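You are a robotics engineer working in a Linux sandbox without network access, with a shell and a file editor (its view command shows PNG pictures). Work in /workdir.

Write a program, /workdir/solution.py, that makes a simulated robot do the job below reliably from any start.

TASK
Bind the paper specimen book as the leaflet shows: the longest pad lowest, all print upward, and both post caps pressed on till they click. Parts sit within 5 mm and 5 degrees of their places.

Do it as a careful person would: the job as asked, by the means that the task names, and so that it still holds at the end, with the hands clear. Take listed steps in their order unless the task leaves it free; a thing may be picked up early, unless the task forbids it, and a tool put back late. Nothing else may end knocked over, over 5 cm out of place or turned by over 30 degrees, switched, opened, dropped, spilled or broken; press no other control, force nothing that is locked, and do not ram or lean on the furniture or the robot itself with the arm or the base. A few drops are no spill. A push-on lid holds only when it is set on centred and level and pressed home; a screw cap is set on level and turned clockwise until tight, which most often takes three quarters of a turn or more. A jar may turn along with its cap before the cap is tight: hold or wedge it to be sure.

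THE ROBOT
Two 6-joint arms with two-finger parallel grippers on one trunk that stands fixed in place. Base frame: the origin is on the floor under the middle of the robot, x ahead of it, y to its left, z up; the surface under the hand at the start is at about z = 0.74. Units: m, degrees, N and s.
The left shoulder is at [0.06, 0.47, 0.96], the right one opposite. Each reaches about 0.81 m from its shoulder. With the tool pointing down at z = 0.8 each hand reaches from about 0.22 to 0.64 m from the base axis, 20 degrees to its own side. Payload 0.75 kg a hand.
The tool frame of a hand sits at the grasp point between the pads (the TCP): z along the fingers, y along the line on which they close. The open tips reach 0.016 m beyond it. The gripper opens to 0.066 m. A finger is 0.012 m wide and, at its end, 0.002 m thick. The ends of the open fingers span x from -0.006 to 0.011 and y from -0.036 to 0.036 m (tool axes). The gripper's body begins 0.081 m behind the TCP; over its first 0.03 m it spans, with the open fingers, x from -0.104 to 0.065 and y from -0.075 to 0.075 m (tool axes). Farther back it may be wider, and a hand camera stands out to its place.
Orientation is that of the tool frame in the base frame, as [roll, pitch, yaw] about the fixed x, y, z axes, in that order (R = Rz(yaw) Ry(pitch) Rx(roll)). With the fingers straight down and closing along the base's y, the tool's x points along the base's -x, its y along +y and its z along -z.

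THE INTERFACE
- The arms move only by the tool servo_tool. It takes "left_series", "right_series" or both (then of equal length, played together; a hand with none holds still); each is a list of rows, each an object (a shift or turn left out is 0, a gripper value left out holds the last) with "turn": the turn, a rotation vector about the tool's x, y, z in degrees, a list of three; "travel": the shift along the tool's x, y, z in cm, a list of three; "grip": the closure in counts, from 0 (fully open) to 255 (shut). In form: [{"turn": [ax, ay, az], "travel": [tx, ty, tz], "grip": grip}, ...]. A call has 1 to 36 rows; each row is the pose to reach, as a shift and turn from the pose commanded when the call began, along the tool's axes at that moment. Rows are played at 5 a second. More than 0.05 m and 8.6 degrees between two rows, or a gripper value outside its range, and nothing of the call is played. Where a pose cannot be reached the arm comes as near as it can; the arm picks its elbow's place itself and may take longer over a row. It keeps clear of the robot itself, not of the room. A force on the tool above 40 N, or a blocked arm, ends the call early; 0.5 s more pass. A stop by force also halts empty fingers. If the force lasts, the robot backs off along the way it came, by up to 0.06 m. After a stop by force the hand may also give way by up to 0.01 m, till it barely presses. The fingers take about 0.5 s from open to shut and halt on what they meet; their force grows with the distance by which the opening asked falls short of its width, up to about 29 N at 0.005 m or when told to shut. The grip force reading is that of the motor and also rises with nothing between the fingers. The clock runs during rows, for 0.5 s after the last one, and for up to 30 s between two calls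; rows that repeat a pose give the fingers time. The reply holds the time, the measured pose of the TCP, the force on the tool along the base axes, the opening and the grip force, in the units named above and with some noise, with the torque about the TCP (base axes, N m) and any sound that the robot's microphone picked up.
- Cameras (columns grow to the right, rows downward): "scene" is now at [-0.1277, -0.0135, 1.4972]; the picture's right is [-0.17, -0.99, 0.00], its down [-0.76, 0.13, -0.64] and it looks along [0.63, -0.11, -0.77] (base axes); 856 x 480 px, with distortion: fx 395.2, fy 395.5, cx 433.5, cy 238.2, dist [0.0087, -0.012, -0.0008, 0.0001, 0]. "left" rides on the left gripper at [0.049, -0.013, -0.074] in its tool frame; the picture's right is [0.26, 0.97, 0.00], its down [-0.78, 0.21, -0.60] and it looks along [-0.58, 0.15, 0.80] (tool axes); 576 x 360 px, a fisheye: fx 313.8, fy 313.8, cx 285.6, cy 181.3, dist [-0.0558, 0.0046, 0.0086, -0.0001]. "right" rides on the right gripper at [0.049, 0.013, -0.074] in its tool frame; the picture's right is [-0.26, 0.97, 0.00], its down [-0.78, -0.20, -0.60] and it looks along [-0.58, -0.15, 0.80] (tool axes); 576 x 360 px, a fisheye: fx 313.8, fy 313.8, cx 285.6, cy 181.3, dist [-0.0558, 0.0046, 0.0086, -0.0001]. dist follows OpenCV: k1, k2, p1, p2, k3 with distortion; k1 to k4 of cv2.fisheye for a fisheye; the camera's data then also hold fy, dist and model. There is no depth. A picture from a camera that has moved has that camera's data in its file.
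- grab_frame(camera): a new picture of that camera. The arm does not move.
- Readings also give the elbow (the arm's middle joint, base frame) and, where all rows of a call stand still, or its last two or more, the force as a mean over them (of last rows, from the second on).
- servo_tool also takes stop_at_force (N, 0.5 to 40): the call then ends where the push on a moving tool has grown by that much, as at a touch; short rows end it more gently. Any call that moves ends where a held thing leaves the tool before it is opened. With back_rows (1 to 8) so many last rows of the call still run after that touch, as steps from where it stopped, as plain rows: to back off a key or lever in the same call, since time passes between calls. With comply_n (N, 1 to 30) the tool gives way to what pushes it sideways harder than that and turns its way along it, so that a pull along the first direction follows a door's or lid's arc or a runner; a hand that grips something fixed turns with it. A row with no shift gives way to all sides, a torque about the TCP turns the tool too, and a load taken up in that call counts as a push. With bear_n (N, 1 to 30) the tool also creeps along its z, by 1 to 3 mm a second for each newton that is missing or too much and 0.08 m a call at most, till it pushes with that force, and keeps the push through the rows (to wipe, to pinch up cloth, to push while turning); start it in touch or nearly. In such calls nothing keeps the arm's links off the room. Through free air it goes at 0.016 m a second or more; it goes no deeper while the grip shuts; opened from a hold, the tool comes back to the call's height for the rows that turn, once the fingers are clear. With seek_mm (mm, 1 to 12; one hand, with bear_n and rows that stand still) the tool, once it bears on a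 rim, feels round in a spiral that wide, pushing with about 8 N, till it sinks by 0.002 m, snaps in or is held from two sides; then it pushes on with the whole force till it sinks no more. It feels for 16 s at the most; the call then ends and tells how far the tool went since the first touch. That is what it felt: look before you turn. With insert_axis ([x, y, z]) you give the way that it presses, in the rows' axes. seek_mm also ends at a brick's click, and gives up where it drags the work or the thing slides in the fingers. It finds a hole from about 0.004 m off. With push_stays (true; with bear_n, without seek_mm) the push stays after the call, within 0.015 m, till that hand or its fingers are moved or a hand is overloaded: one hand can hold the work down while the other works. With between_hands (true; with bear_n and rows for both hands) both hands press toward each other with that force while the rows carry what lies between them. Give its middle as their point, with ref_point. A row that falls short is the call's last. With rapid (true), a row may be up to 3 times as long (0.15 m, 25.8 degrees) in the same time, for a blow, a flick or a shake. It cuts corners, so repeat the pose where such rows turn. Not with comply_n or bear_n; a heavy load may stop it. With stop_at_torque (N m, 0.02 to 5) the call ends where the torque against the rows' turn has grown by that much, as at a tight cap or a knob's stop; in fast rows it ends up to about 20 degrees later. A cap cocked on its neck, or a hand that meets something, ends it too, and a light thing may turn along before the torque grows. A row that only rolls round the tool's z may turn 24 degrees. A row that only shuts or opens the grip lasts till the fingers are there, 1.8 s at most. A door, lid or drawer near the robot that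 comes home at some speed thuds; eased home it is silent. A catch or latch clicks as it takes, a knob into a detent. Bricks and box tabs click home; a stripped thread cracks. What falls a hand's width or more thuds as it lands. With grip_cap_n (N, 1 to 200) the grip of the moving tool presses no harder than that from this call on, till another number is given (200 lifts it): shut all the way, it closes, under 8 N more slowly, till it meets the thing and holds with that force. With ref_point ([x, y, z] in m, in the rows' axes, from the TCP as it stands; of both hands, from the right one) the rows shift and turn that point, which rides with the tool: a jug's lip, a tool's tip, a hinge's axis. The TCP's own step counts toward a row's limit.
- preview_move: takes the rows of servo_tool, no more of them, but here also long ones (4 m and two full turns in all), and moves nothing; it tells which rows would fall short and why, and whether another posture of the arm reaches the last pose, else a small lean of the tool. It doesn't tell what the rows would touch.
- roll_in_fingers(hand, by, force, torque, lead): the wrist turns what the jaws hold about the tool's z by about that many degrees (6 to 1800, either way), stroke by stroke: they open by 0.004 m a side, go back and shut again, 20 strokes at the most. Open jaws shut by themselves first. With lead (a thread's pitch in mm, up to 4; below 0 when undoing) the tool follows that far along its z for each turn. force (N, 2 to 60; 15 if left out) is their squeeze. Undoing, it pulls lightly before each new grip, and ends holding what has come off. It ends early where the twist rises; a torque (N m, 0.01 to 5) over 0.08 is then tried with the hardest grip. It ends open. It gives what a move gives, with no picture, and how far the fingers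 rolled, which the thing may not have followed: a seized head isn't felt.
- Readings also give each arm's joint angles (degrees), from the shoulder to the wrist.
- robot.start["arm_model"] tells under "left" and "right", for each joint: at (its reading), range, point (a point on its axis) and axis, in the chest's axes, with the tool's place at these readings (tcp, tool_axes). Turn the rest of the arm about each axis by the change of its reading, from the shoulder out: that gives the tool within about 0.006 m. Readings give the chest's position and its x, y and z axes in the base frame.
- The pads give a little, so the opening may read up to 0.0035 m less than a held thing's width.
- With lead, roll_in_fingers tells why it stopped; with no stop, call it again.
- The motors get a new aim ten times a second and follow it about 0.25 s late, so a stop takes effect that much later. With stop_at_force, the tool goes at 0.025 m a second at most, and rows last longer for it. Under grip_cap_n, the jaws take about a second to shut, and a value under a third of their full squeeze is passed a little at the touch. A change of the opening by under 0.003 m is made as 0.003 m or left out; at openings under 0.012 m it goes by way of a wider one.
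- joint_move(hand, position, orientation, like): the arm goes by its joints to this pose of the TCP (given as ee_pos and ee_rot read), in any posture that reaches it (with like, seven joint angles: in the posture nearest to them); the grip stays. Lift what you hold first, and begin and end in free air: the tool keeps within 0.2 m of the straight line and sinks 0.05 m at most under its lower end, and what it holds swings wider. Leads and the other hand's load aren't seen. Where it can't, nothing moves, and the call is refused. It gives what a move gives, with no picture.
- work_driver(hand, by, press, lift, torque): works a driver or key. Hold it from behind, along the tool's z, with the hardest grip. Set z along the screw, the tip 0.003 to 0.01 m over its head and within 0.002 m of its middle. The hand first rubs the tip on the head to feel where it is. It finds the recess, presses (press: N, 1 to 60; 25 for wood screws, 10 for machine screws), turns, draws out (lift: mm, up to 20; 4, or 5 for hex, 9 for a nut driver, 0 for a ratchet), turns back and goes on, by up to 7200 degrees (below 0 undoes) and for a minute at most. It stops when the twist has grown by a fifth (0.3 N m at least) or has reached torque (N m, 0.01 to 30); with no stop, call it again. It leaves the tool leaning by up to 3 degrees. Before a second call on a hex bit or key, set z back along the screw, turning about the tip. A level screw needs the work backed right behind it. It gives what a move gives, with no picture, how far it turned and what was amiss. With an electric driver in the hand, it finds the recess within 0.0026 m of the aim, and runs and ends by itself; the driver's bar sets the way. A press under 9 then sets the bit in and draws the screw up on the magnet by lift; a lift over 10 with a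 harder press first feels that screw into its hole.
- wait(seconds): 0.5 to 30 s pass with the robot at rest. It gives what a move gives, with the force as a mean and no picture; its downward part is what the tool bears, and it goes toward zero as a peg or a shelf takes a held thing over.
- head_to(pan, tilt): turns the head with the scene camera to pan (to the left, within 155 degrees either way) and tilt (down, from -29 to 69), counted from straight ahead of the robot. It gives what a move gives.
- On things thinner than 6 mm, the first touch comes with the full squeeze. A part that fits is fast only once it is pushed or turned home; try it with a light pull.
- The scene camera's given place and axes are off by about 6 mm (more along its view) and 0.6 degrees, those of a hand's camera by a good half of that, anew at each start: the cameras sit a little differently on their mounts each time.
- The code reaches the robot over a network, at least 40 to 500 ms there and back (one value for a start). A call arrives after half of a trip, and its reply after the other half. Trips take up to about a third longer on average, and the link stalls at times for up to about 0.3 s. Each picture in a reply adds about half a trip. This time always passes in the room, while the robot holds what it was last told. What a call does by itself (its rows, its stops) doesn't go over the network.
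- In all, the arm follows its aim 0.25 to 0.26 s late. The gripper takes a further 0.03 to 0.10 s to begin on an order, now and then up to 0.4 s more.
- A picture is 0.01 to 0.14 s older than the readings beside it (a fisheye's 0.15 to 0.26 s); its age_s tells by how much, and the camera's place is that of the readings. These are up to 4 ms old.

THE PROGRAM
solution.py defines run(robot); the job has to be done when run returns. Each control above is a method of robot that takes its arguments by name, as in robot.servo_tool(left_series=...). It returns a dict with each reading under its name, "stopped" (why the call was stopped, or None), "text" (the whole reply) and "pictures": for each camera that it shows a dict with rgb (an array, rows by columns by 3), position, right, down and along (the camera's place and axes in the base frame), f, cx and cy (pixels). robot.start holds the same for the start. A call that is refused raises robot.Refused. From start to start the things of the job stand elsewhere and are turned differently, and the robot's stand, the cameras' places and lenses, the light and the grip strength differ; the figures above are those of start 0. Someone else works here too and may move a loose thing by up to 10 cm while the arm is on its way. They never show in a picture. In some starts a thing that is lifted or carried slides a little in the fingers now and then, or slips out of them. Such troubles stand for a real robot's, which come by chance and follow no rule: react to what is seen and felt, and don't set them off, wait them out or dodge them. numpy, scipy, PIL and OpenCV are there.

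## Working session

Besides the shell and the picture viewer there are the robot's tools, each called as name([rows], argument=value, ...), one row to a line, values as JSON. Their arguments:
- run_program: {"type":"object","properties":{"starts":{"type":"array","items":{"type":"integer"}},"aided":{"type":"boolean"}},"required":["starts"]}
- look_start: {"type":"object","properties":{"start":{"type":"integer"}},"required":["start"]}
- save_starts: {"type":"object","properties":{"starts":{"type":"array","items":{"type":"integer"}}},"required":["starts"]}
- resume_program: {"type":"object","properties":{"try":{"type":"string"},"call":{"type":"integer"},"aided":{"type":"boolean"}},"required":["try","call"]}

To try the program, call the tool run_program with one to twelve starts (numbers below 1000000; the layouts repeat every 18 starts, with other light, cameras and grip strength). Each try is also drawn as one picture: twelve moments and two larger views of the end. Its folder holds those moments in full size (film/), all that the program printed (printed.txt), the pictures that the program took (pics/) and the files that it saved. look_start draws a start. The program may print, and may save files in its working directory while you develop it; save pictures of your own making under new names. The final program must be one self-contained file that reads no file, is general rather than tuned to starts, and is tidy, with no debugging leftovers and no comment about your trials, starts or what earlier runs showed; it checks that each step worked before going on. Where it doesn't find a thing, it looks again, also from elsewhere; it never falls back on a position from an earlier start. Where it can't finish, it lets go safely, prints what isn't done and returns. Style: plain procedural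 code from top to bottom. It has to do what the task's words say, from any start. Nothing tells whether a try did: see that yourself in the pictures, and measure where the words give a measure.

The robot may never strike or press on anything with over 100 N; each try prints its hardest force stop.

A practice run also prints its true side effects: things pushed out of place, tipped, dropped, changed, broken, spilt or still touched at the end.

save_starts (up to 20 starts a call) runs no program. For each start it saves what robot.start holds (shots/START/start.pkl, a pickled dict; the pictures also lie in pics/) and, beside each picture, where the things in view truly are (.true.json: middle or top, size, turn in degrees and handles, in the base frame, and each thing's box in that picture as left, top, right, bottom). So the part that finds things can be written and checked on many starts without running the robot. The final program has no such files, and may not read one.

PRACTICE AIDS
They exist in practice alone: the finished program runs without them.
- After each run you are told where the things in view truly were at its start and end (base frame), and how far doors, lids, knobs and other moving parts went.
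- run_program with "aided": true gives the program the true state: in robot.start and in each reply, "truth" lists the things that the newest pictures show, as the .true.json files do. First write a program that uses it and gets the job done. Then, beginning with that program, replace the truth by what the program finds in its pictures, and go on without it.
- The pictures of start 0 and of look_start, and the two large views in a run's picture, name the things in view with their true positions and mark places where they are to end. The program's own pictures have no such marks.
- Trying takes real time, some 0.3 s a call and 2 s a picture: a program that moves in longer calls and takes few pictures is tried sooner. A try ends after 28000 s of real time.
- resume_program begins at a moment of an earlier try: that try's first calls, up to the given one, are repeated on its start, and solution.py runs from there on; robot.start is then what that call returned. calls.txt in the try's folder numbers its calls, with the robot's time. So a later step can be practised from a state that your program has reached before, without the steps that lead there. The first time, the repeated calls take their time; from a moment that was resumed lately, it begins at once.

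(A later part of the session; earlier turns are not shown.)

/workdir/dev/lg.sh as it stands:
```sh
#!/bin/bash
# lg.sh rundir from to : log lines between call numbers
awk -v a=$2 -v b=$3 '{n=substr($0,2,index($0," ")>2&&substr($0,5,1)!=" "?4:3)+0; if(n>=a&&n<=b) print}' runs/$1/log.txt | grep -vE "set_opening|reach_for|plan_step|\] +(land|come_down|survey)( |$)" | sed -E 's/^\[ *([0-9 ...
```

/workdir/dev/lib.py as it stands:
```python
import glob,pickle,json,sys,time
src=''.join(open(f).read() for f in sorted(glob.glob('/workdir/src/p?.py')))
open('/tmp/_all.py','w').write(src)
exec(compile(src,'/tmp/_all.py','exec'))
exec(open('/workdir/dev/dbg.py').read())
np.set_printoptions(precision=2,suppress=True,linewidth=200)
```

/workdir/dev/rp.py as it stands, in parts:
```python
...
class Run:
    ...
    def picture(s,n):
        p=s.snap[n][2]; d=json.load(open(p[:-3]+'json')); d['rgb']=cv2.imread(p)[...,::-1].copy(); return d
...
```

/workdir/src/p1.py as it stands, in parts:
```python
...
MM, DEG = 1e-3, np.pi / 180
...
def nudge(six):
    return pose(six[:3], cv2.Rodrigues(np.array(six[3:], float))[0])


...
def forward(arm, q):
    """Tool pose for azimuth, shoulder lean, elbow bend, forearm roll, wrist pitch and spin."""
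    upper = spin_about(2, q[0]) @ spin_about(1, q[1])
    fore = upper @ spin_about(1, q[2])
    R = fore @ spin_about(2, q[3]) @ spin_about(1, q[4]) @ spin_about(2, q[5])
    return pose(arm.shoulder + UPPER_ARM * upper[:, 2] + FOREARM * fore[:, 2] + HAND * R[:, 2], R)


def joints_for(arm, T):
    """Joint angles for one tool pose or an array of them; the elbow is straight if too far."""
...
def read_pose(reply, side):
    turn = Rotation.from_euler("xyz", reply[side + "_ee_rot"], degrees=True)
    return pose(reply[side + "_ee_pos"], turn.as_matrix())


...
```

View /workdir/v.png

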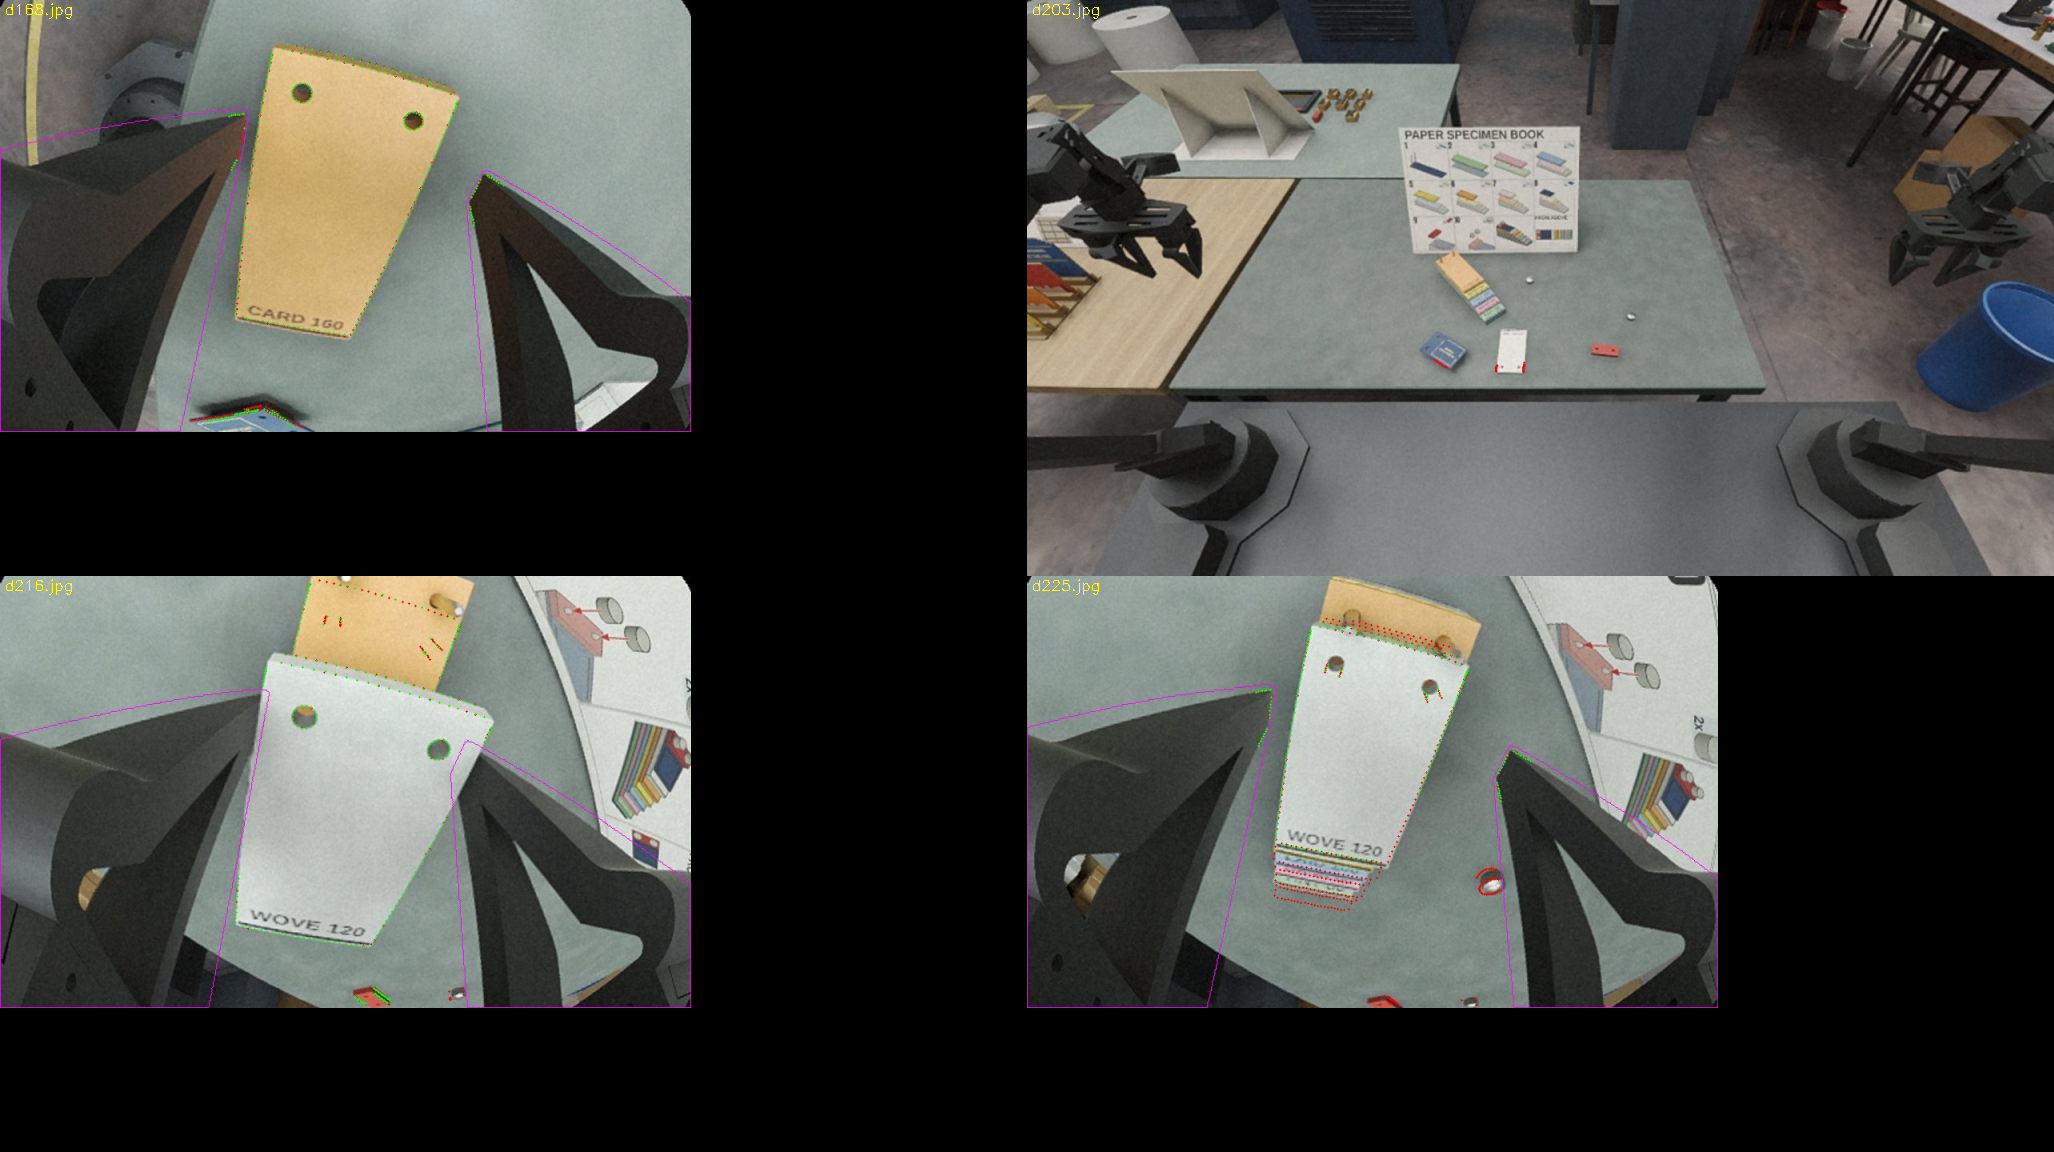

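```bash
cd /workdir && cat runs/016_start1/printed.txt; dev/lg.sh 016_start1 290 520 170 | grep -vE "^[0-9]* (opening|recover)" | head -120; cat dev/c3.py
```

```text
Setback: the first cap is not where it was
Setback: the first cap is not where it was
Setback: the first cap is not where it was
Setback: the first cap is not where it was
Setback: the first cap is not where it was
Setback: the second cap is not where it was
Setback: the second cap is not where it was
Not in place: second cap
290 look *white:9/9/9/. orang:9/9/./. spine:9/9/9/. err[-0.5 5.7 1.4] yaw1 ttilt1
290 held [-3.9 0.3 -2.2 -0.4 -0.2 -0.9] in book [-0.5 -0.8 63.9 -0.5 0.9 -0.3]
294 look finge:9/././. *white:9/9/./9 spine:9/9/9/. yello:./9/./. err[-0.5 6.5 0.1] yaw1 ttilt0
297 found back[0.1 5.9 0.2] yaw0 front[-2.4 5.1 -0.3] yaw0 spine[-1.1 4.9 -0.4] yaw1 first[-97.4 222.7 0. ] yaw-20 secon[-1.6 4.8 0. ] yaw163
297 PLAN front cover left ('bind', 0.004, 0, 0) None
297 take left front cover ('bind', 0.004, 0, 0)
299 look finge:9/././. *front:9/9/9/. white:9/9/./. orang:9/3/./. err[-0.5 5. -0.9] yaw1 ttilt0
301 look finge:9/././. *front:9/9/9/. white:9/9/./. orang:-- err[-0.5 4.9 -0.8] yaw1 ttilt0
305 landed [-0.7 1.3 -1. ] rot [ 0.6 0.2 -0.1] F [-1.2, 3.3, -1.3]
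307 thread left
309 look *front:9/9/8/. *white:9/9/./8 spine:9/9/9/. err[-1.3 5. 1.1] yaw1 ttilt1 err[-0.9 5.9 -0. ] yaw1 ttilt0
309 held [-2.7 0.4 3.6 0.3 -0.3 0.6] in book [13.2 0.6 91.6 -0.3 0.3 1.2]
311 look *front:9/9/9/. white:9/9/./. spine:9/9/9/. pink:./6/./. blue:./5/./. err[-0.9 5.2 1.5] yaw0 ttilt1
311 held [-2.8 0.3 3.7 0.3 -0.4 0.6] in book [ 1.1 2. 75.4 0.6 -0.7 -0. ]
321 landed [ 0.7 -0.2 -1.4] rot [-0.1 -0.2 0. ] F [-8.8, 5.2, -1.5]
322 look *front:9/9/9/. white:./9/./. spine:9/9/9/. blue:./8/./. err[-1.1 5.5 1.7] yaw0 ttilt1
322 held [-2.8 0.3 3.8 0.4 -0.2 0.6] in book [-0.3 0.3 68.9 0.3 -0.2 0.5]
325 look *front:9/9/9/. *white:9/9/./9 spine:./9/9/. err[-1.1 5.5 1.3] yaw1 ttilt1 err[-0.6 5.8 0.1] yaw0 ttilt0
325 held [-2.9 0.3 3.8 0.3 -0.1 0.6] in book [10.6 -0.5 87.7 -0.1 0.2 -0.7]
327 look *front:9/9/9/. white:9/9/./. spine:9/9/9/. blue:./9/./. pink:./8/./. err[-0.7 5.5 1.3] yaw0 ttilt1
327 held [-2.8 0.3 3.8 0.4 -0.1 0.6] in book [-0.1 1.7 75.5 0.5 -0.2 0.2]
330 landed [-1.2 0.6 -4.6] rot [ 0.4 0.4 -0.2] F [-2.5, 1.1, -2.5]
331 look *front:9/9/9/. white:./9/./. spine:9/9/9/. blue:./9/./. pink:./8/./. err[-0.7 5.7 1.6] yaw0 ttilt1
331 held [-2.8 0.3 3.8 0.5 -0.1 0.6] in book [-0.4 -0.7 65.2 -0.4 0.5 -0.5]
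335 look finge:9/././. *front:9/9/./8 spine:9/9/9/. white:./9/./. err[-0.9 5.4 1.9] yaw0 ttilt0
338 found back[0.3 5.4 0.2] yaw1 spine[-1.4 4.3 -0.3] yaw1 first[-97.5 222.5 0. ] yaw-20 secon[-1.7 4.6 0. ] yaw163
338 PLAN spine bar left ('bind', 0, 180, 0) None
338 take left spine bar ('bind', 0, 180, 0)
340 look finge:9/././. *spine:9/7/9/. front:9/9/./8 pink:9/9/./. green:9/9/./. blue:9/3/./. err[-1.1 4.2 -0.4] yaw1 ttilt0
342 look finge:8/././. *spine:6/9/6/. front:9/7/./9 back:9/././. err[-1.3 4.3 -0.3] yaw1 ttilt0
345 landed [-1.1 -0.2 0.5] rot [-0.2 0. 0.2] F [-2.7, 0.3, -0.5]
347 thread left
349 look *spine:./8/8/. *front:9/9/./7 err[-2. 5.3 1. ] yaw-179 ttilt1 err[-1.5 4.9 1.5] yaw0 ttilt0
349 held [ 0.7 0.3 -1.6 -0. 2.8 0.2] in book [11.3 -1.5 90.7 0.2 2.5 -0.4]
351 look *spine:./9/7/. front:9/9/./. white:./9/./. blue:./9/./. green:./9/./. err[-2.2 4.8 1.4] yaw-179 ttilt3
351 held [ 0.7 0.2 -1.4 -0.3 3.2 0. ] in book [ 1.1 1. 75.1 0.3 0.6 0. ]
352 landed [-1.6 0.7 -4.5] rot [ 0.6 1.3 -0. ] F [-3.3, 1.6, -1.6]
353 look *spine:./9/9/. front:9/7/./. white:./9/./. blue:./9/./. green:./9/./. err[-1.5 5.2 1.2] yaw-179 ttilt3
353 held [ 0.8 0.2 -1.4 -0.4 -0.4 0. ] in book [-0.2 -0.9 64.9 -0.7 -2.3 -0.2]
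357 look finge:9/././. *spine:9/8/./. front:9/9/./. white:5/9/./. err[-1.9 4.8 0.6] yaw-179 ttilt0
360 found back[0.8 4.8 0.3] yaw2 first[-97.7 222.6 0. ] yaw-20 secon[-1.8 4.7 0. ] yaw163
360 PLAN first cap left ('bind', 0, 330, 0) None
360 take left first cap ('bind', 0, 330, 0)
362 look finge:9/././. *first:-- spine:-- front:9/9/./. pink:9/8/./. blue:7/7/./. *first:-- err[-97.5 222.5 0. ] yaw-20 ttilt0
362 SETBACK the first cap is not where it was
368 found back[0.1 5.1 0.3] yaw2 first[-4.5 4.7 0. ] yaw-12 secon[-246.3 222.9 0. ] yaw-134
368 PLAN first cap right ('carry', 0.0, 270, -18) (0.365,0.002,0.7400,10)
368 take right first cap ('carry', 0.0, 270, -18)
370 look finge:9/././. *first:8/././. err[-2.2 1.3 -0. ] yaw-12 ttilt0
372 look finge:9/././. *first:9/././. err[-2.1 1.3 -0. ] yaw-12 ttilt0
376 landed [ 0.2 0.3 -0.5] rot [ 0. -0.1 -0.3] F [-7.1, -6.5, 7.1]
380 put_down right (0.365,0.002,0.7400,10)
385 landed [1.5 1.1 1. ] rot [-0.4 0.3 0.2] F [4.9, 5.8, 0.0]
390 found back[0.3 5.3 0.3] yaw2 first[-15.7 204.7 0. ] yaw-17 secon[-3.9 5.4 0. ] yaw-23
390 PLAN first cap left ('bind', 0, 300, 0) None
390 take left first cap ('bind', 0, 300, 0)
392 look finge:9/././. *first:-- pink:9/9/./. front:9/9/./. orang:-- green:9/9/./. *first:-- err[-15.6 204.7 0. ] yaw-17 ttilt0
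392 SETBACK the first cap is not where it was
398 found back[0.1 5.4 0.3] yaw2 first[-48.3 98.4 0. ] yaw150 secon[-3.9 5.3 0. ] yaw-23
398 PLAN first cap left ('bind', 0, 120, 0) None
398 take left first cap ('bind', 0, 120, 0)
400 look finge:9/././. *first:-- pink:9/././. front:9/././. blue:9/././. *first:-- err[-48.3 98.4 0. ] yaw150 ttilt0
400 SETBACK the first cap is not where it was
406 found back[0.2 5.4 0.3] yaw2 first[-19.1 201.6 0. ] yaw-14 secon[-3.9 5.3 0. ] yaw-23
406 PLAN first cap left ('bind', 0, 300, 0) None
406 take left first cap ('bind', 0, 300, 0)
408 look finge:9/././. *first:-- pink:9/9/./. front:9/9/./. orang:-- green:9/9/./. *first:-- err[-19.1 201.6 0. ] yaw-14 ttilt0
408 SETBACK the first cap is not where it was
414 found back[0.1 5.4 0.3] yaw2 first[-19.8 203.2 0. ] yaw154 secon[-47.5 100.4 0. ] yaw-20
414 PLAN first cap left ('bind', 0, 150, 0) None
414 take left first cap ('bind', 0, 150, 0)
416 look finge:9/././. *first:-- spine:5/9/./. front:9/9/./. pink:9/9/./. white:-- *first:-- err[-19.9 203.2 0. ] yaw154 ttilt0
416 SETBACK the first cap is not where it was
422 found back[0.2 5.2 0.3] yaw2 first[-3.8 5.5 0. ] yaw-31 secon[-18.2 202.3 0. ] yaw167
422 PLAN first cap left ('bind', 0, 90, 0) None
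422 take left first cap ('bind', 0, 90, 0)
424 look finge:9/././. *first:8/././. spine:7/././. green:7/7/./. err[ 1.4 2.2 -0. ] yaw-31 ttilt0
426 look finge:9/././. *first:8/././. err[ 1.1 2.2 -0. ] yaw-30 ttilt0
431 landed [-0. 0. -1.3] rot [ 0.1 -0. -0. ] F [0.7, -0.8, 5.8]
434 fit_cap left
437 look *first:8/././. *spine:9/9/./. err[-1.6 4.8 1.2] yaw60 ttilt1 err[-1.5 4.9 0.5] yaw-179 ttilt0
437 held [ 0.8 0.1 -2.8 0.1 0.1 0.3] in book [ 11.2 -18. 90. -0.2 0.4 -0.3]
439 look *first:8/././. spine:9/9/./. err[-2.1 5.5 1.2] yaw61 ttilt0
439 held [ 0.9 0.1 -2.9 0. 0. 0.3] in book [ 0.5 -16.8 71.9 0.2 -0.2 -0. ]
440 landed [-1.2 1. -4. ] rot [ 0.4 0.2 -0. ] F [-1.2, 1.6, -1.5]
441 look *first:9/././. spine:9/9/./. err[-1.4 4.9 0.9] yaw61 ttilt1
441 held [ 0.9 0.1 -2.9 0. 0.1 0.3] in book [ -0.8 -17.5 65.6 -0.5 0.5 -0.2]
442 . 9 (0.478,0.207,0.8083,93) F [1.4, 0.0, 18.8] op 0.0169 {'bear_n': 15}
443 TEXT heard: snap
443 . 9 (0.480,0.206,0.8037,93) F [-2.7, 1.8, 24.6] op 0.0169 {'bear_n': 22}
450 found back[-5.2 11.2 0.3] yaw3 secon[-129.1 5.2 -64. ] yaw-21
450 PLAN second cap left ('bind', 0, 120, 0) None
450 take left second cap ('bind', 0, 120, 0)
452 look finge:9/././. *secon:-- pink:8/8/./. front:9/9/./. orang:-- green:9/9/./. *secon:-- err[-129.5 5.2 -64. ] yaw-21 ttilt0
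452 SETBACK the second cap is not where it was
458 found back[-4.4 9.9 0.3] yaw2 secon[-130.3 7.7 -64. ] yaw150
458 PLAN second cap left ('bind', 0, 330, 0) None
458 take left second cap ('bind', 0, 330, 0)
460 look finge:9/././. *secon:-- spine:5/9/./. front:9/9/./. pink:9/9/./. white:-- *secon:-- err[-130.6 7.8 -64. ] yaw150 ttilt0
460 SETBACK the second cap is not where it was
465 END cpu 75
exec(open('/workdir/dev/rp.py').read())
r=Run(int(sys.argv[1]))
for n0 in map(int,sys.argv[2:]):
    n1=min(k for k in r.snap if k>n0); job,cam=r.job(n1); arm=cam.parent; part=arm.held
    side=job.open_posts[0] if part.kind=='cap' else 0
    print('--',n0,part.name)
    q0=None
    for n in range(n0-1,n1):
        if n==n0: continue
        rep=r.replies[n][2]; arm.q=joints_for(arm,read_pose(rep,arm.name))
        T=over_posts(job,arm,side,0,POST_TOP); holes=(inv(where(arm,job.x))@where(part,job.x))[:3,3]
        q=arm.q; now=apply(where(arm,job.x),holes)
        J=np.array([apply(forward(arm,q+1e-6*a)-forward(arm,q),holes)/1e-6 for a in np.eye(6)[:3]]).T
        turn=np.linalg.solve(J,apply(T,holes)-now); sw=turn*norm(J-np.outer(J[:,1],J[2]/J[2,1]),axis=0)
        print(n,'book',six(in_book(job,part)),'need',turn/DEG,'side',sw[[0,2]]/MM,'drop %.1f'%(-turn[1]*J[2,1]/MM),'dq',(q-q0)/DEG if q0 is not None else ''); q0=q
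```

```bash
cd /workdir && cat > dev/z.py <<'E'
exec(open('/workdir/dev/rp.py').read())
# z.py run n x0 y0 x1 y1 scale : zoom raw picture
a=sys.argv; ims=[]
for spec in a[6:]:
    k,n=spec.rsplit('/',1); im=Run(k).picture(int(n))['rgb'][int(a[2]):int(a[4]),int(a[1]):int(a[3]),::-1]
    im=cv2.resize(im,None,fx=float(a[5]),fy=float(a[5]),interpolation=cv2.INTER_CUBIC); cv2.putText(im,spec,(4,14),0,.5,(0,255,255),1); ims.append(im)
cv2.imwrite('/workdir/v.png',np.hstack(ims))
E
python dev/z.py 280 180 520 330 4 16:1/360 16:1/450; grep -E "found" runs/016_start1/log.txt | sed -E 's/.*(first|secon)(.*)(secon.*)/\1\2\3/' | cut -c1-100 | head -20
```

```text
first[-5.8  7.   0. ] yaw-16 secon[-4.2  6.8  0. ] yaw-141
first[-292.8  210.8    0. ] yaw-131 secon[1.9 0.1 0. ] yaw-17
first[-292.2  214.6    0. ] yaw-131 secon[4.5 3.3 0. ] yaw-17
first[-0.1  3.2  0. ] yaw-17 secon[-294.2  221.1    0. ] yaw-133
first[0.2 3.7 0. ] yaw-17 secon[ 88.3 398.4   0. ] yaw-143
first[-330.3  398.6    0. ] yaw-147 secon[-299.7  213.9    0. ] yaw-136
first[-297.7  213.7    0. ] yaw-136 secon[-301.5   56.3    0. ] yaw-137
first[-245.7  227.4    0. ] yaw-140 secon[0.7 5.  0. ] yaw171
first[-298.7  214.8    0. ] yaw41 secon[ 83.  390.8   0. ] yaw-137
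first[-299.4  215.2    0. ] yaw41 secon[-1.5  4.   0. ] yaw177
first[0.2 5.4 0. ] yaw-14 secon[-303.8  215.7    0. ] yaw-138
first[-97.2 222.7   0. ] yaw-20 secon[-1.   4.9  0. ] yaw163
first[-97.4 222.6   0. ] yaw-20 secon[-1.5  4.6  0. ] yaw163
first[-97.4 222.7   0. ] yaw-20 secon[-1.6  4.8  0. ] yaw163
first[-97.5 222.5   0. ] yaw-20 secon[-1.7  4.6  0. ] yaw163
first[-97.7 222.6   0. ] yaw-20 secon[-1.8  4.7  0. ] yaw163
first[-4.5  4.7  0. ] yaw-12 secon[-246.3  222.9    0. ] yaw-134
first[-15.7 204.7   0. ] yaw-17 secon[-3.9  5.4  0. ] yaw-23
first[-48.3  98.4   0. ] yaw150 secon[-3.9  5.3  0. ] yaw-23
first[-19.1 201.6   0. ] yaw-14 secon[-3.9  5.3  0. ] yaw-23
```

View /workdir/v.png

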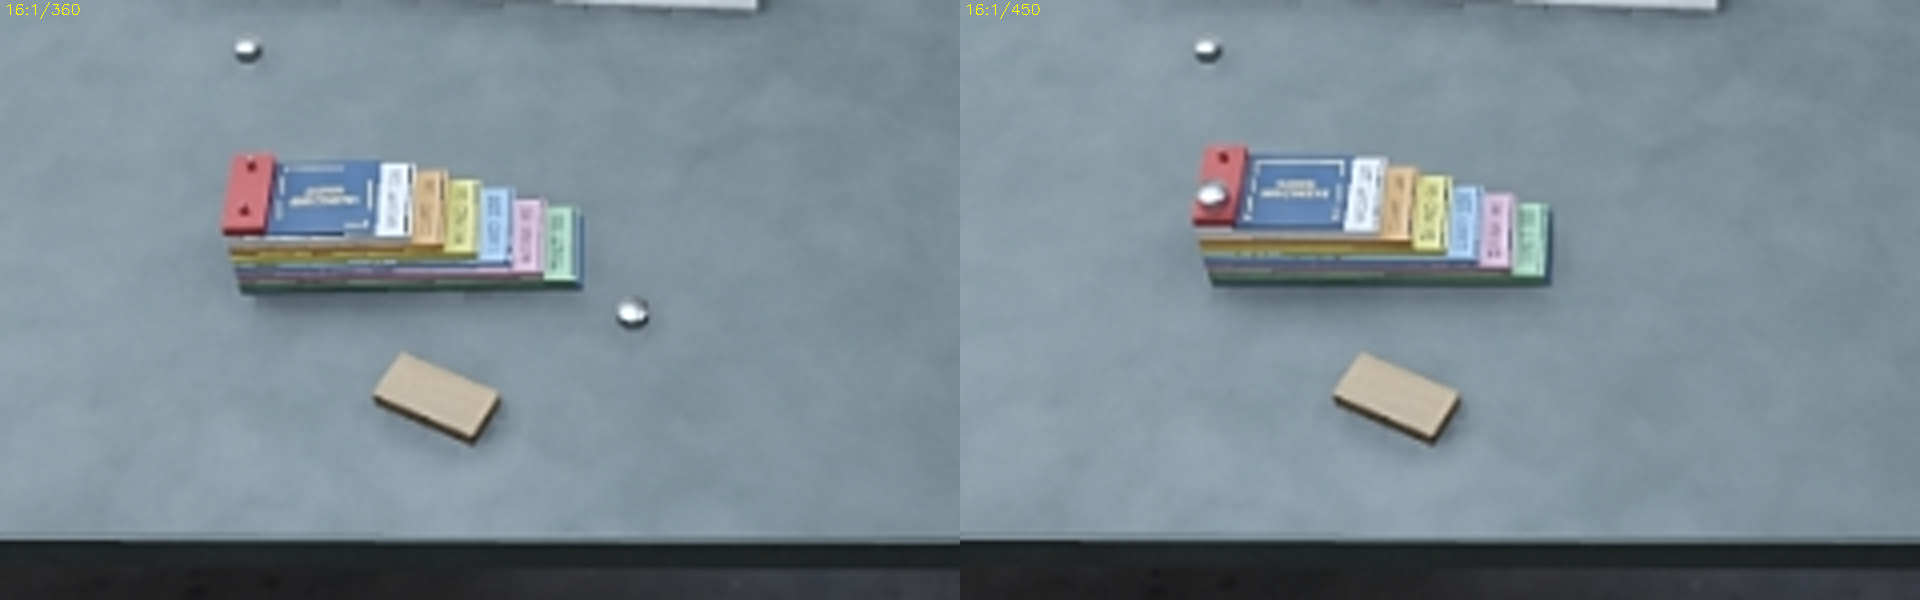

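```bash
cd /workdir && cat > dev/c7.py <<'E'
exec(open('/workdir/dev/rp.py').read())
# c7.py run n0 n1: commanded vs measured joints, from a picture call n0 on
r=Run(sys.argv[1]); n0,n1=int(sys.argv[2]),int(sys.argv[3])
job,cam=r.job(n0); arm=cam.parent; aim=arm.aim
for n in range(n0+1,n1+1):
    name,k,rep=r.replies[n]
    if name=='servo_tool' and arm.name+'_series' in k:
        row=k[arm.name+'_series'][-1]; aim=aim@nudge(np.r_[np.array(row['travel'])/100,np.array(row['turn'])*DEG])
        T=read_pose(rep,arm.name); q=joints_for(arm,T)
        print(n,len(k[arm.name+'_series']),'tcp',T[:3,3].round(4).tolist(),'q',q/DEG,'q-aim',(q-joints_for(arm,aim))/DEG,'F',rep[arm.name+'_contact_force'],rep['stopped'] or '')
        if rep['stopped']: aim=T
    else: print(n,name)
print('cal',job.x[arm.slot[:9]]/DEG); print(r.replies[n1][2]['text'][:700])
E
python dev/c7.py 16:9 166 174; python dev/c7.py 16:9 181 187;  dev/lg.sh 016_start3 55 78; python dev/c7.py 16:3 62 76
```

```text
167 6 tcp [0.3095, 0.4502, 0.7817] q [ -4.16  19.9  132.56  -1.11  25.41  79.32] q-aim [-0.14 -0.22 -0.16 -0.19  0.26  0.06] F [3.0, -2.1, 5.9] 
168 grab_frame
169 8 tcp [0.3091, 0.4493, 0.7649] q [ -5.19  23.8  132.66   1.47  21.62  75.76] q-aim [-0.02 -0.16 -0.15  0.08  0.3  -0.12] F [3.6, -1.3, 6.2] 
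170 6 tcp [0.3133, 0.4488, 0.7656] q [ -5.11  23.79 132.39   1.16  21.04  76.31] q-aim [ 0.08  0.72  0.26 -0.29  0.2   0.63] F [-0.1, -0.6, 3.8] 
171 6 tcp [0.3132, 0.4489, 0.7648] q [ -5.03  24.06 132.21   0.93  21.25  76.8 ] q-aim [ 0.09 -0.88  0.34 -0.2   0.1   0.56] F [-9.7, 0.0, 24.6] 
172 6 tcp [0.3134, 0.4489, 0.7646] q [ -4.96  24.25 131.89   0.68  21.77  77.12] q-aim [ 0.08 -0.77  0.21 -0.24  0.41  0.38] F [-2.1, 0.0, 24.4] 
173 5 tcp [0.3135, 0.4487, 0.7643] q [ -5.    24.33 131.86   0.68  21.71  77.07] q-aim [ 0.04 -0.69  0.18 -0.23  0.35  0.33] F [-6.3, -0.4, 21.7] 
174 5 tcp [0.3137, 0.4489, 0.7648] q [ -5.03  24.24 131.81   0.93  21.88  76.91] q-aim [ 0.01 -0.78  0.13  0.02  0.52  0.18] F [5.1, -1.2, -0.4] 
cal [ 0.76  0.19 -0.45  0.4   2.1  -1.56 -0.26 -0.21  0.29]
clock: 370.9
left_ee_pos: [0.3137, 0.4489, 0.7648]
left_ee_rot: [177.9, 0.1, 97.2]
left_contact_force: [5.1, -1.2, -0.4]
left_mean force: [2.95, -0.19, 0.22]
left_wrist_torque: [0.01, 0.34, 0.05]
left_opening: 0.0659
left_finger_force: 0.0
left_joint angles: [5.1, 13.1, 0.0, 143.1, -1.1, 21.8, -76.8]
left_elbow: [0.185, 0.4589, 1.2389]
right_ee_pos: [0.2766, -0.5459, 1.0479]
right_ee_rot: [177.0, -0.3, 178.2]
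right_contact_force: [-6.1, 4.4, -6.2]
right_mean force: [-6.1, 3.36, -6.08]
right_wrist_torque: [-0.2, -0.25, -0.01]
right_opening: 0.0659
right_finger_force: 0.1
right_joint angles: [-21.7, -23.6, 0.0, 115.8, 2.7, 89.1, -20.1]
right_elbow: [-0.001, -0.446, 1.259]
left joints allow a t
182 6 tcp [0.3537, 0.454, 0.7804] q [ -2.94  25.3  123.36  -0.53  29.22  86.61] q-aim [-0.08  0.03 -0.03  0.48 -0.04 -0.71] F [2.0, -0.9, 7.3] 
183 grab_frame
184 8 tcp [0.3531, 0.4539, 0.764] q [ -3.3   28.55 123.38   0.52  26.28  85.33] q-aim [ 0.22  0.03  0.06 -0.44  0.06  0.93] F [0.9, -0.2, 5.5] 
185 6 tcp [0.3581, 0.454, 0.7651] q [ -3.34  28.52 123.05   0.94  25.65  84.92] q-aim [-0.03  0.83  0.2   0.44  0.1  -0.34] F [0.3, 0.4, 1.3] 
186 6 tcp [0.3576, 0.4541, 0.7651] q [ -3.39  28.5  123.08   1.14  25.75  84.8 ] q-aim [-0.04  0.84  0.56  0.22 -0.45 -0.05] F [-2.9, 0.3, -2.3] 
187 6 tcp [0.3529, 0.4545, 0.7572] q [ -3.36  30.09 122.97   1.12  25.78  84.84] q-aim [ 0.04  0.94  0.42 -0.   -0.08  0.11] F [-5.2, 0.3, -0.9] 
cal [ 0.75  0.06 -0.22  0.39  1.96 -1.57 -0.12 -0.08  0.25]
clock: 396.1
left_ee_pos: [0.3529, 0.4545, 0.7572]
left_ee_rot: [178.8, -0.4, 90.8]
left_contact_force: [-5.2, 0.3, -0.9]
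left_wrist_torque: [-0.07, -0.37, 0.04]
left_opening: 0.0659
left_finger_force: 0.1
left_joint angles: [3.4, 18.9, 0.0, 134.2, -1.2, 25.7, -84.9]
left_elbow: [0.2131, 0.461, 1.2238]
right_ee_pos: [0.2766, -0.5459, 1.0479]
right_ee_rot: [177.0, -0.3, 178.2]
right_contact_force: [-6.3, 2.8, -6.2]
right_wrist_torque: [-0.22, -0.22, -0.05]
right_opening: 0.0659
right_finger_force: 0.2
right_joint angles: [-21.7, -23.6, 0.0, 115.8, 2.7, 89.1, -20.1]
right_elbow: [-0.001, -0.446, 1.259]
left joints allow a turn about the tool's z of: [90.0, -260.0]
chest position: [0.0002, -0.0
55 landed [-0.8 -2.3 0.2] rot [-0.2 0.5 -0.3] F [-4.5, -4.7, 3.2]
56 opening 0.0657 0.0
60 found back[12.4 -2.1 -0. ] yaw-0 green[ 5.3 -2.2 0. ] yaw-1 pink[15.1 -2. -0. ] yaw1 blue[18.2 -7.7 -0. ] yaw-0 yello[22.2 6.6 -0.1] yaw1 orang[ 8.3 6.2 -0. ] yaw1 whi
60 PLAN green pad left ('bind', 0.014, 0, 0) None
60 take left green pad ('bind', 0.014, 0, 0)
62 look finge:9/././. *green:9/8/9/. blue:9/9/./. err[ 4.2 -4.4 -0.1] yaw-1 ttilt0
64 look finge:9/././. *green:9/9/9/. blue:-- err[ 2.9 -3.4 -0. ] yaw-1 ttilt0
75 landed [ -6.4 -10.6 4.9] rot [10.1 -4.3 -5. ] F [3.9, -4.3, 2.9]
76 opening 0.0 25.8
76 SETBACK the fingers missed the green pad
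76 recover left
77 opening 0.0657 0.0
63 6 tcp [0.3177, 0.0016, 0.7751] q [-60.01  63.07  51.35  -3.37  68.85  34.36] q-aim [ 0.35  0.52 -0.13 -1.52  0.45  1.08] F [-3.3, 5.8, 4.3] 
64 grab_frame
65 8 tcp [0.3147, 0.0011, 0.7591] q [-60.55  64.14  52.55  -2.74  66.12  33.59] q-aim [ 0.19  0.59 -0.28 -1.32  0.36  0.67] F [-0.2, 0.7, 5.1] 
66 6 tcp [0.3187, -0.004, 0.7624] q [-60.07  64.21  51.71  -3.88  65.66  33.9 ] q-aim [ 0.06  1.65 -0.52 -1.14  0.15  0.32] F [2.7, -5.7, -0.9] 
67 6 tcp [0.3187, -0.0033, 0.7651] q [-59.65  64.28  51.06  -4.95  66.89  34.11] q-aim [ 0.04  1.66 -0.33 -1.07  0.46  0.21] F [-5.4, 8.6, -0.1] 
68 6 tcp [0.319, -0.0039, 0.7668] q [-59.33  64.31  50.7   -5.91  67.32  34.32] q-aim [-0.03  1.62 -0.04 -0.96  0.14  0.21] F [-1.2, 0.1, -1.1] 
69 6 tcp [0.3199, -0.0047, 0.7695] q [-58.97  64.24  50.34  -6.82  67.72  34.53] q-aim [-0.03  1.52 -0.04 -0.92  0.11  0.22] F [-4.5, 7.3, 0.9] 
70 6 tcp [0.3218, -0.0059, 0.7726] q [-58.53  64.25  49.75  -7.79  68.19  34.74] q-aim [ 0.07  1.6  -0.27 -0.96  0.14  0.21] F [-5.5, 8.2, -0.3] 
71 6 tcp [0.3224, -0.0073, 0.7757] q [-58.18  64.31  49.07  -8.86  68.89  34.97] q-aim [ 0.05  1.67 -0.36 -1.07  0.13  0.23] F [0.5, 0.0, 0.1] 
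72 6 tcp [0.3229, -0.0075, 0.7775] q [-57.74  64.3   48.85 -10.03  69.26  35.27] q-aim [ 0.08  1.59  0.1  -1.17 -0.3   0.3 ] F [-3.1, 4.9, -0.7] 
73 6 tcp [0.3233, -0.0087, 0.7807] q [-57.43  64.25  48.39 -11.01  69.78  35.42] q-aim [-0.05  1.56 -0.13 -0.98 -0.1   0.15] F [-3.5, 6.2, -0.5] 
74 6 tcp [0.3176, -0.006, 0.763] q [-57.39  66.53  47.73 -12.13  70.32  35.82] q-aim [ 0.04  1.39 -0.35 -1.12  0.53  0.4 ] F [2.9, -5.2, 0.5] 
75 6 tcp [0.3152, -0.0084, 0.7622] q [-57.34  67.09  46.94 -13.25  70.91  36.06] q-aim [ 0.05  1.56 -0.47 -1.12  0.6   0.24] F [3.9, -4.3, 2.9] 
76 5 tcp [0.3155, -0.0088, 0.7627] q [-57.3   67.01  47.02 -13.38  70.75  36.09] q-aim [ 0.09  1.47 -0.39 -1.25  0.44  0.27] F [5.6, -9.2, -0.2] 
cal [-1.23  0.05  0.32  1.88 -2.69 -0.53  0.09  0.03  0.19]
clock: 162.2
left_ee_pos: [0.3155, -0.0088, 0.7627]
left_ee_rot: [-167.0, 2.9, 91.9]
left_contact_force: [5.6, -9.2, -0.2]
left_mean force: [5.95, -8.73, 0.57]
left_wrist_torque: [0.32, 0.13, -0.1]
left_opening: 0.0
left_finger_force: 25.8
left_joint angles: [57.3, 55.8, 0.0, 58.3, 13.3, 70.7, -36.1]
left_elbow: [0.212, 0.233, 1.079]
right_ee_pos: [0.2835, -0.5456, 1.0453]
right_ee_rot: [178.6, 0.4, -177.9]
right_contact_force: [-7.0, 2.9, -6.9]
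right_mean force: [-6.99, 2.13, -7.28]
right_wrist_torque: [-0.18, -0.25, 0.0]
right_opening: 0.0661
right_finger_force: 0.0
right_joint angles: [-19.9, -23.2, 0.0, 115.9, 1.4, 87.4, -22.1]
right_elbow: [-0.0001, -0.448, 1.2591]
left joints allow a t
```

```bash
cd /workdir && cat > dev/c8.py <<'E'
exec(open('/workdir/dev/rp.py').read())
# tracking error of each joint after each follow, with the way it went
rows=[]
for key in ['14','16:1','16:3','16:6','16:9']:
    r=Run(key)
    for n in sorted(r.snap):
        if r.snap[n][0]=='scene' or r.replies[n-1][0]!='servo_tool': continue
        job,cam=r.job(n); arm=cam.parent
        if 'bear_n' in r.replies[n-1][1]: continue
        qa=joints_for(arm,arm.aim); e=(arm.q-qa)/DEG
        rows.append((key,arm.name,n,arm.q.copy(),e,arm.way.copy(),arm.held is not None,forward(arm,arm.q)))
pickle.dump(rows,open('/tmp/track.pkl','wb'))
import itertools
for (key,name),g in itertools.groupby(sorted(rows,key=lambda r:r[:2]),lambda r:r[:2]):
    g=list(g); E=np.array([r[4] for r in g]); W=np.array([r[5] for r in g]); out=[]
    for j in (0,2,3,4,5):
        A=np.c_[np.ones(len(g)),W[:,j]]; c=np.linalg.lstsq(A,E[:,j],rcond=None)[0]; res=E[:,j]-A@c
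        out.append(f'j{j}: {c[0]:+.2f} {c[1]:+.2f} sd {res.std():.2f} mx {np.abs(res).max():.1f}')
    print(key,name[0],len(g),' | '.join(out))
for r in rows:
    if r[0]=='16:3' and r[1]=='left': print(r[2],np.round(r[3]/DEG),r[4],r[5],r[7][:3,3])
E
python dev/c8.py
```

```text
14 l 20 j0: -0.01 -0.16 sd 0.09 mx 0.2 | j2: +0.44 -0.39 sd 0.33 mx 0.8 | j3: +0.02 -0.06 sd 0.09 mx 0.2 | j4: -0.05 -0.14 sd 0.27 mx 0.6 | j5: +0.06 -0.07 sd 0.18 mx 0.4
14 r 122 j0: +0.02 -0.14 sd 0.09 mx 0.3 | j2: +0.32 -0.35 sd 0.28 mx 1.5 | j3: -0.03 -0.07 sd 0.15 mx 0.5 | j4: +0.01 -0.16 sd 0.26 mx 0.8 | j5: +0.02 -0.11 sd 0.22 mx 0.6
16:1 l 70 j0: +0.01 -0.12 sd 0.07 mx 0.2 | j2: +0.53 -0.30 sd 0.33 mx 0.9 | j3: +0.01 -0.06 sd 0.13 mx 0.5 | j4: -0.08 -0.19 sd 0.21 mx 0.6 | j5: +0.02 -0.14 sd 0.20 mx 0.7
16:1 r 13 j0: -0.02 -0.16 sd 0.06 mx 0.2 | j2: +0.54 -0.17 sd 0.46 mx 0.9 | j3: +0.02 -0.17 sd 0.15 mx 0.3 | j4: -0.08 -0.18 sd 0.27 mx 0.8 | j5: -0.12 -0.04 sd 0.18 mx 0.3
16:3 l 27 j0: +0.02 -0.14 sd 0.11 mx 0.2 | j2: +0.34 -0.21 sd 0.29 mx 0.8 | j3: -0.03 -0.17 sd 0.37 mx 1.3 | j4: +0.05 -0.17 sd 0.20 mx 0.5 | j5: +0.06 -0.16 sd 0.24 mx 0.9
16:3 r 16 j0: +0.05 -0.15 sd 0.08 mx 0.2 | j2: +0.64 -0.15 sd 0.59 mx 1.4 | j3: +0.05 -0.04 sd 0.12 mx 0.3 | j4: -0.13 -0.14 sd 0.30 mx 0.7 | j5: -0.09 -0.17 sd 0.25 mx 0.7
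16:6 l 60 j0: +0.02 -0.12 sd 0.09 mx 0.3 | j2: +0.46 -0.32 sd 0.36 mx 1.3 | j3: +0.02 -0.06 sd 0.17 mx 0.5 | j4: -0.06 -0.24 sd 0.22 mx 0.7 | j5: +0.03 -0.13 sd 0.21 mx 0.9
16:6 r 9 j0: -0.03 -0.10 sd 0.07 mx 0.2 | j2: +0.39 -0.17 sd 0.47 mx 1.1 | j3: -0.00 -0.11 sd 0.14 mx 0.2 | j4: +0.05 -0.14 sd 0.23 mx 0.5 | j5: +0.07 -0.11 sd 0.13 mx 0.3
16:9 l 69 j0: -0.01 -0.08 sd 0.09 mx 0.3 | j2: +0.48 -0.20 sd 0.41 mx 1.0 | j3: +0.01 -0.07 sd 0.13 mx 0.4 | j4: -0.05 -0.17 sd 0.29 mx 0.8 | j5: +0.00 -0.13 sd 0.19 mx 0.6
16:9 r 9 j0: +0.01 -0.12 sd 0.07 mx 0.1 | j2: +0.73 -0.68 sd 0.28 mx 0.6 | j3: +0.02 -0.12 sd 0.10 mx 0.2 | j4: -0.11 -0.56 sd 0.20 mx 0.4 | j5: +0.04 -0.06 sd 0.18 mx 0.3
8 [-35.  37.  71.  -0.  87.  -0.] [ 0.38 -0.18  1.36 -0.12 -0.63  0.21] [-1.  1. -1.  1.  1. -1.] [0.4  0.23 0.92]
10 [-47.  29.  83. -18.  69. -95.] [0.22 2.3  0.16 0.08 0.09 0.18] [-1. -1.  1. -1. -1. -1.] [0.31 0.12 0.92]
12 [-40.  46.  55. -12.  92. -39.] [-0.15  0.35  0.56  0.13 -0.19 -0.31] [ 1.  1. -1.  1.  1.  1.] [0.39 0.14 0.92]
62 [-60.  57.  51.  -3.  75.  35.] [ 0.28  0.62  0.17 -1.25  0.58  0.13] [-1.  1.  1.  1. -1.  1.] [0.32 0.01 0.83]
64 [-60.  63.  51.  -3.  69.  34.] [ 0.35  0.52 -0.13 -1.52  0.45  1.08] [-1.  1.  1.  1. -1. -1.] [0.32 0.   0.78]
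84 [-64.  56.  55.  -2.  73.  20.] [ 0.06  0.62  0.05 -0.05  0.26 -0.23] [-1.  1.  1.  1. -1.  1.] [ 0.29 -0.    0.83]
86 [-63.  61.  56.  -2.  66.  21.] [-0.3   0.46 -0.08  0.39  0.38 -0.24] [ 1.  1.  1. -1. -1.  1.] [ 0.29 -0.    0.78]
93 [-24.  44.  73.  -2.  65.  67.] [-0.06  0.21  0.39  0.17  0.03  0.12] [ 1.  1.  1. -1. -1.  1.] [0.49 0.27 0.84]
95 [-23.  44.  75.  -2.  63.  68.] [-0.01  0.36  0.04 -0.1   0.17  0.24] [ 1.  1.  1.  1. -1.  1.] [0.49 0.28 0.83]
101 [-23.  45.  75.  -1.  63.  68.] [-0.01  1.41  0.35  0.16 -0.01 -0.02] [0. 0. 0. 0. 0. 0.] [0.48 0.28 0.82]
105 [-23.  43.  74.  -2.  66.  67.] [-0.15  2.84  0.38  0.26  0.05 -0.01] [ 1. -1. -1. -1.  1.  0.] [0.49 0.28 0.85]
110 [ 10.  28. 102.  -1.  51.  98.] [ 0.07 -0.17  0.04  0.03  0.07 -0.27] [-1.  1.  1. -1. -1.  1.] [0.42 0.53 0.83]
112 [ 10.  36. 103.  -1.  42.  99.] [-0.11 -0.09  0.06 -0.2   0.15 -0.01] [ 1.  1.  1.  1. -1.  1.] [0.43 0.53 0.78]
126 [ 11.  29. 102.  -1.  51. 100.] [ 0.16  0.05  0.    0.17  0.02 -0.34] [-1.  1.  1. -1. -1.  1.] [0.42 0.54 0.83]
128 [ 10.  36. 103.  -1.  42.  99.] [ 0.15 -0.01 -0.04  0.01  0.35  0.26] [-1.  1.  1.  1. -1. -1.] [0.43 0.54 0.78]
135 [-24.  44.  73.  -1.  65.  65.] [ 0.08  0.41 -0.09 -0.01  0.45 -0.09] [-1.  1.  1. -1. -1. -1.] [0.49 0.28 0.85]
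137 [-23.  43.  77.  -1.  61.  68.] [-0.06  0.12  0.32 -0.07 -0.09  0.03] [ 1.  1.  1.  1. -1.  1.] [0.49 0.29 0.83]
145 [-23.  44.  77.  -1.  61.  68.] [-0.01  1.57  0.2  -0.04  0.19  0.11] [0. 0. 0. 0. 0. 0.] [0.48 0.29 0.82]
149 [-24.  42.  75.  -0.  65.  66.] [ 0.07  3.   -0.03  0.11  0.24  0.01] [-1. -1. -1.  1.  1. -1.] [0.49 0.28 0.85]
176 [-60.  58.  50.  -1.  74. -55.] [ 0.23  0.62  0.16 -0.1   0.44  0.37] [-1.  1.  1. -1. -1. -1.] [0.32 0.   0.83]
178 [-61.  61.  54.  -1.  66. -58.] [-0.01  0.36 -0.16 -0.13  0.4  -0.03] [-1.  1.  1.  1. -1. -1.] [0.31 0.   0.78]
206 [-60.  57.  53.  -1.  73.  36.] [-0.04  0.28  0.6  -0.06  0.17 -0.3 ] [-1.  1.  1.  1. -1.  1.] [0.32 0.01 0.83]
208 [-60.  61.  55.  -1.  66.  35.] [-0.1   0.4  -0.12 -0.17  0.31  0.36] [ 1.  1.  1.  1. -1. -1.] [0.32 0.01 0.78]
235 [-62.  58.  51.  -1.  74. -66.] [ 0.24  0.09  0.79 -0.06  0.03  0.09] [-1.  1.  1.  1. -1. -1.] [ 0.31 -0.01  0.83]
237 [-63.  63.  52.  -1.  67. -68.] [ 0.1   0.17  0.24 -0.24  0.06  0.21] [-1.  1.  1.  1. -1. -1.] [ 0.3  -0.01  0.78]
263 [-62.  58.  51.  -1.  73.  26.] [0.32 0.5  0.36 0.08 0.18 0.04] [-1.  1.  1.  1. -1.  1.] [ 0.31 -0.    0.83]
265 [-62.  61.  55.  -0.  66.  24.] [ 0.08  0.26  0.14  0.12  0.21 -0.01] [-1.  1.  1.  1. -1. -1.] [ 0.31 -0.    0.78]
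```

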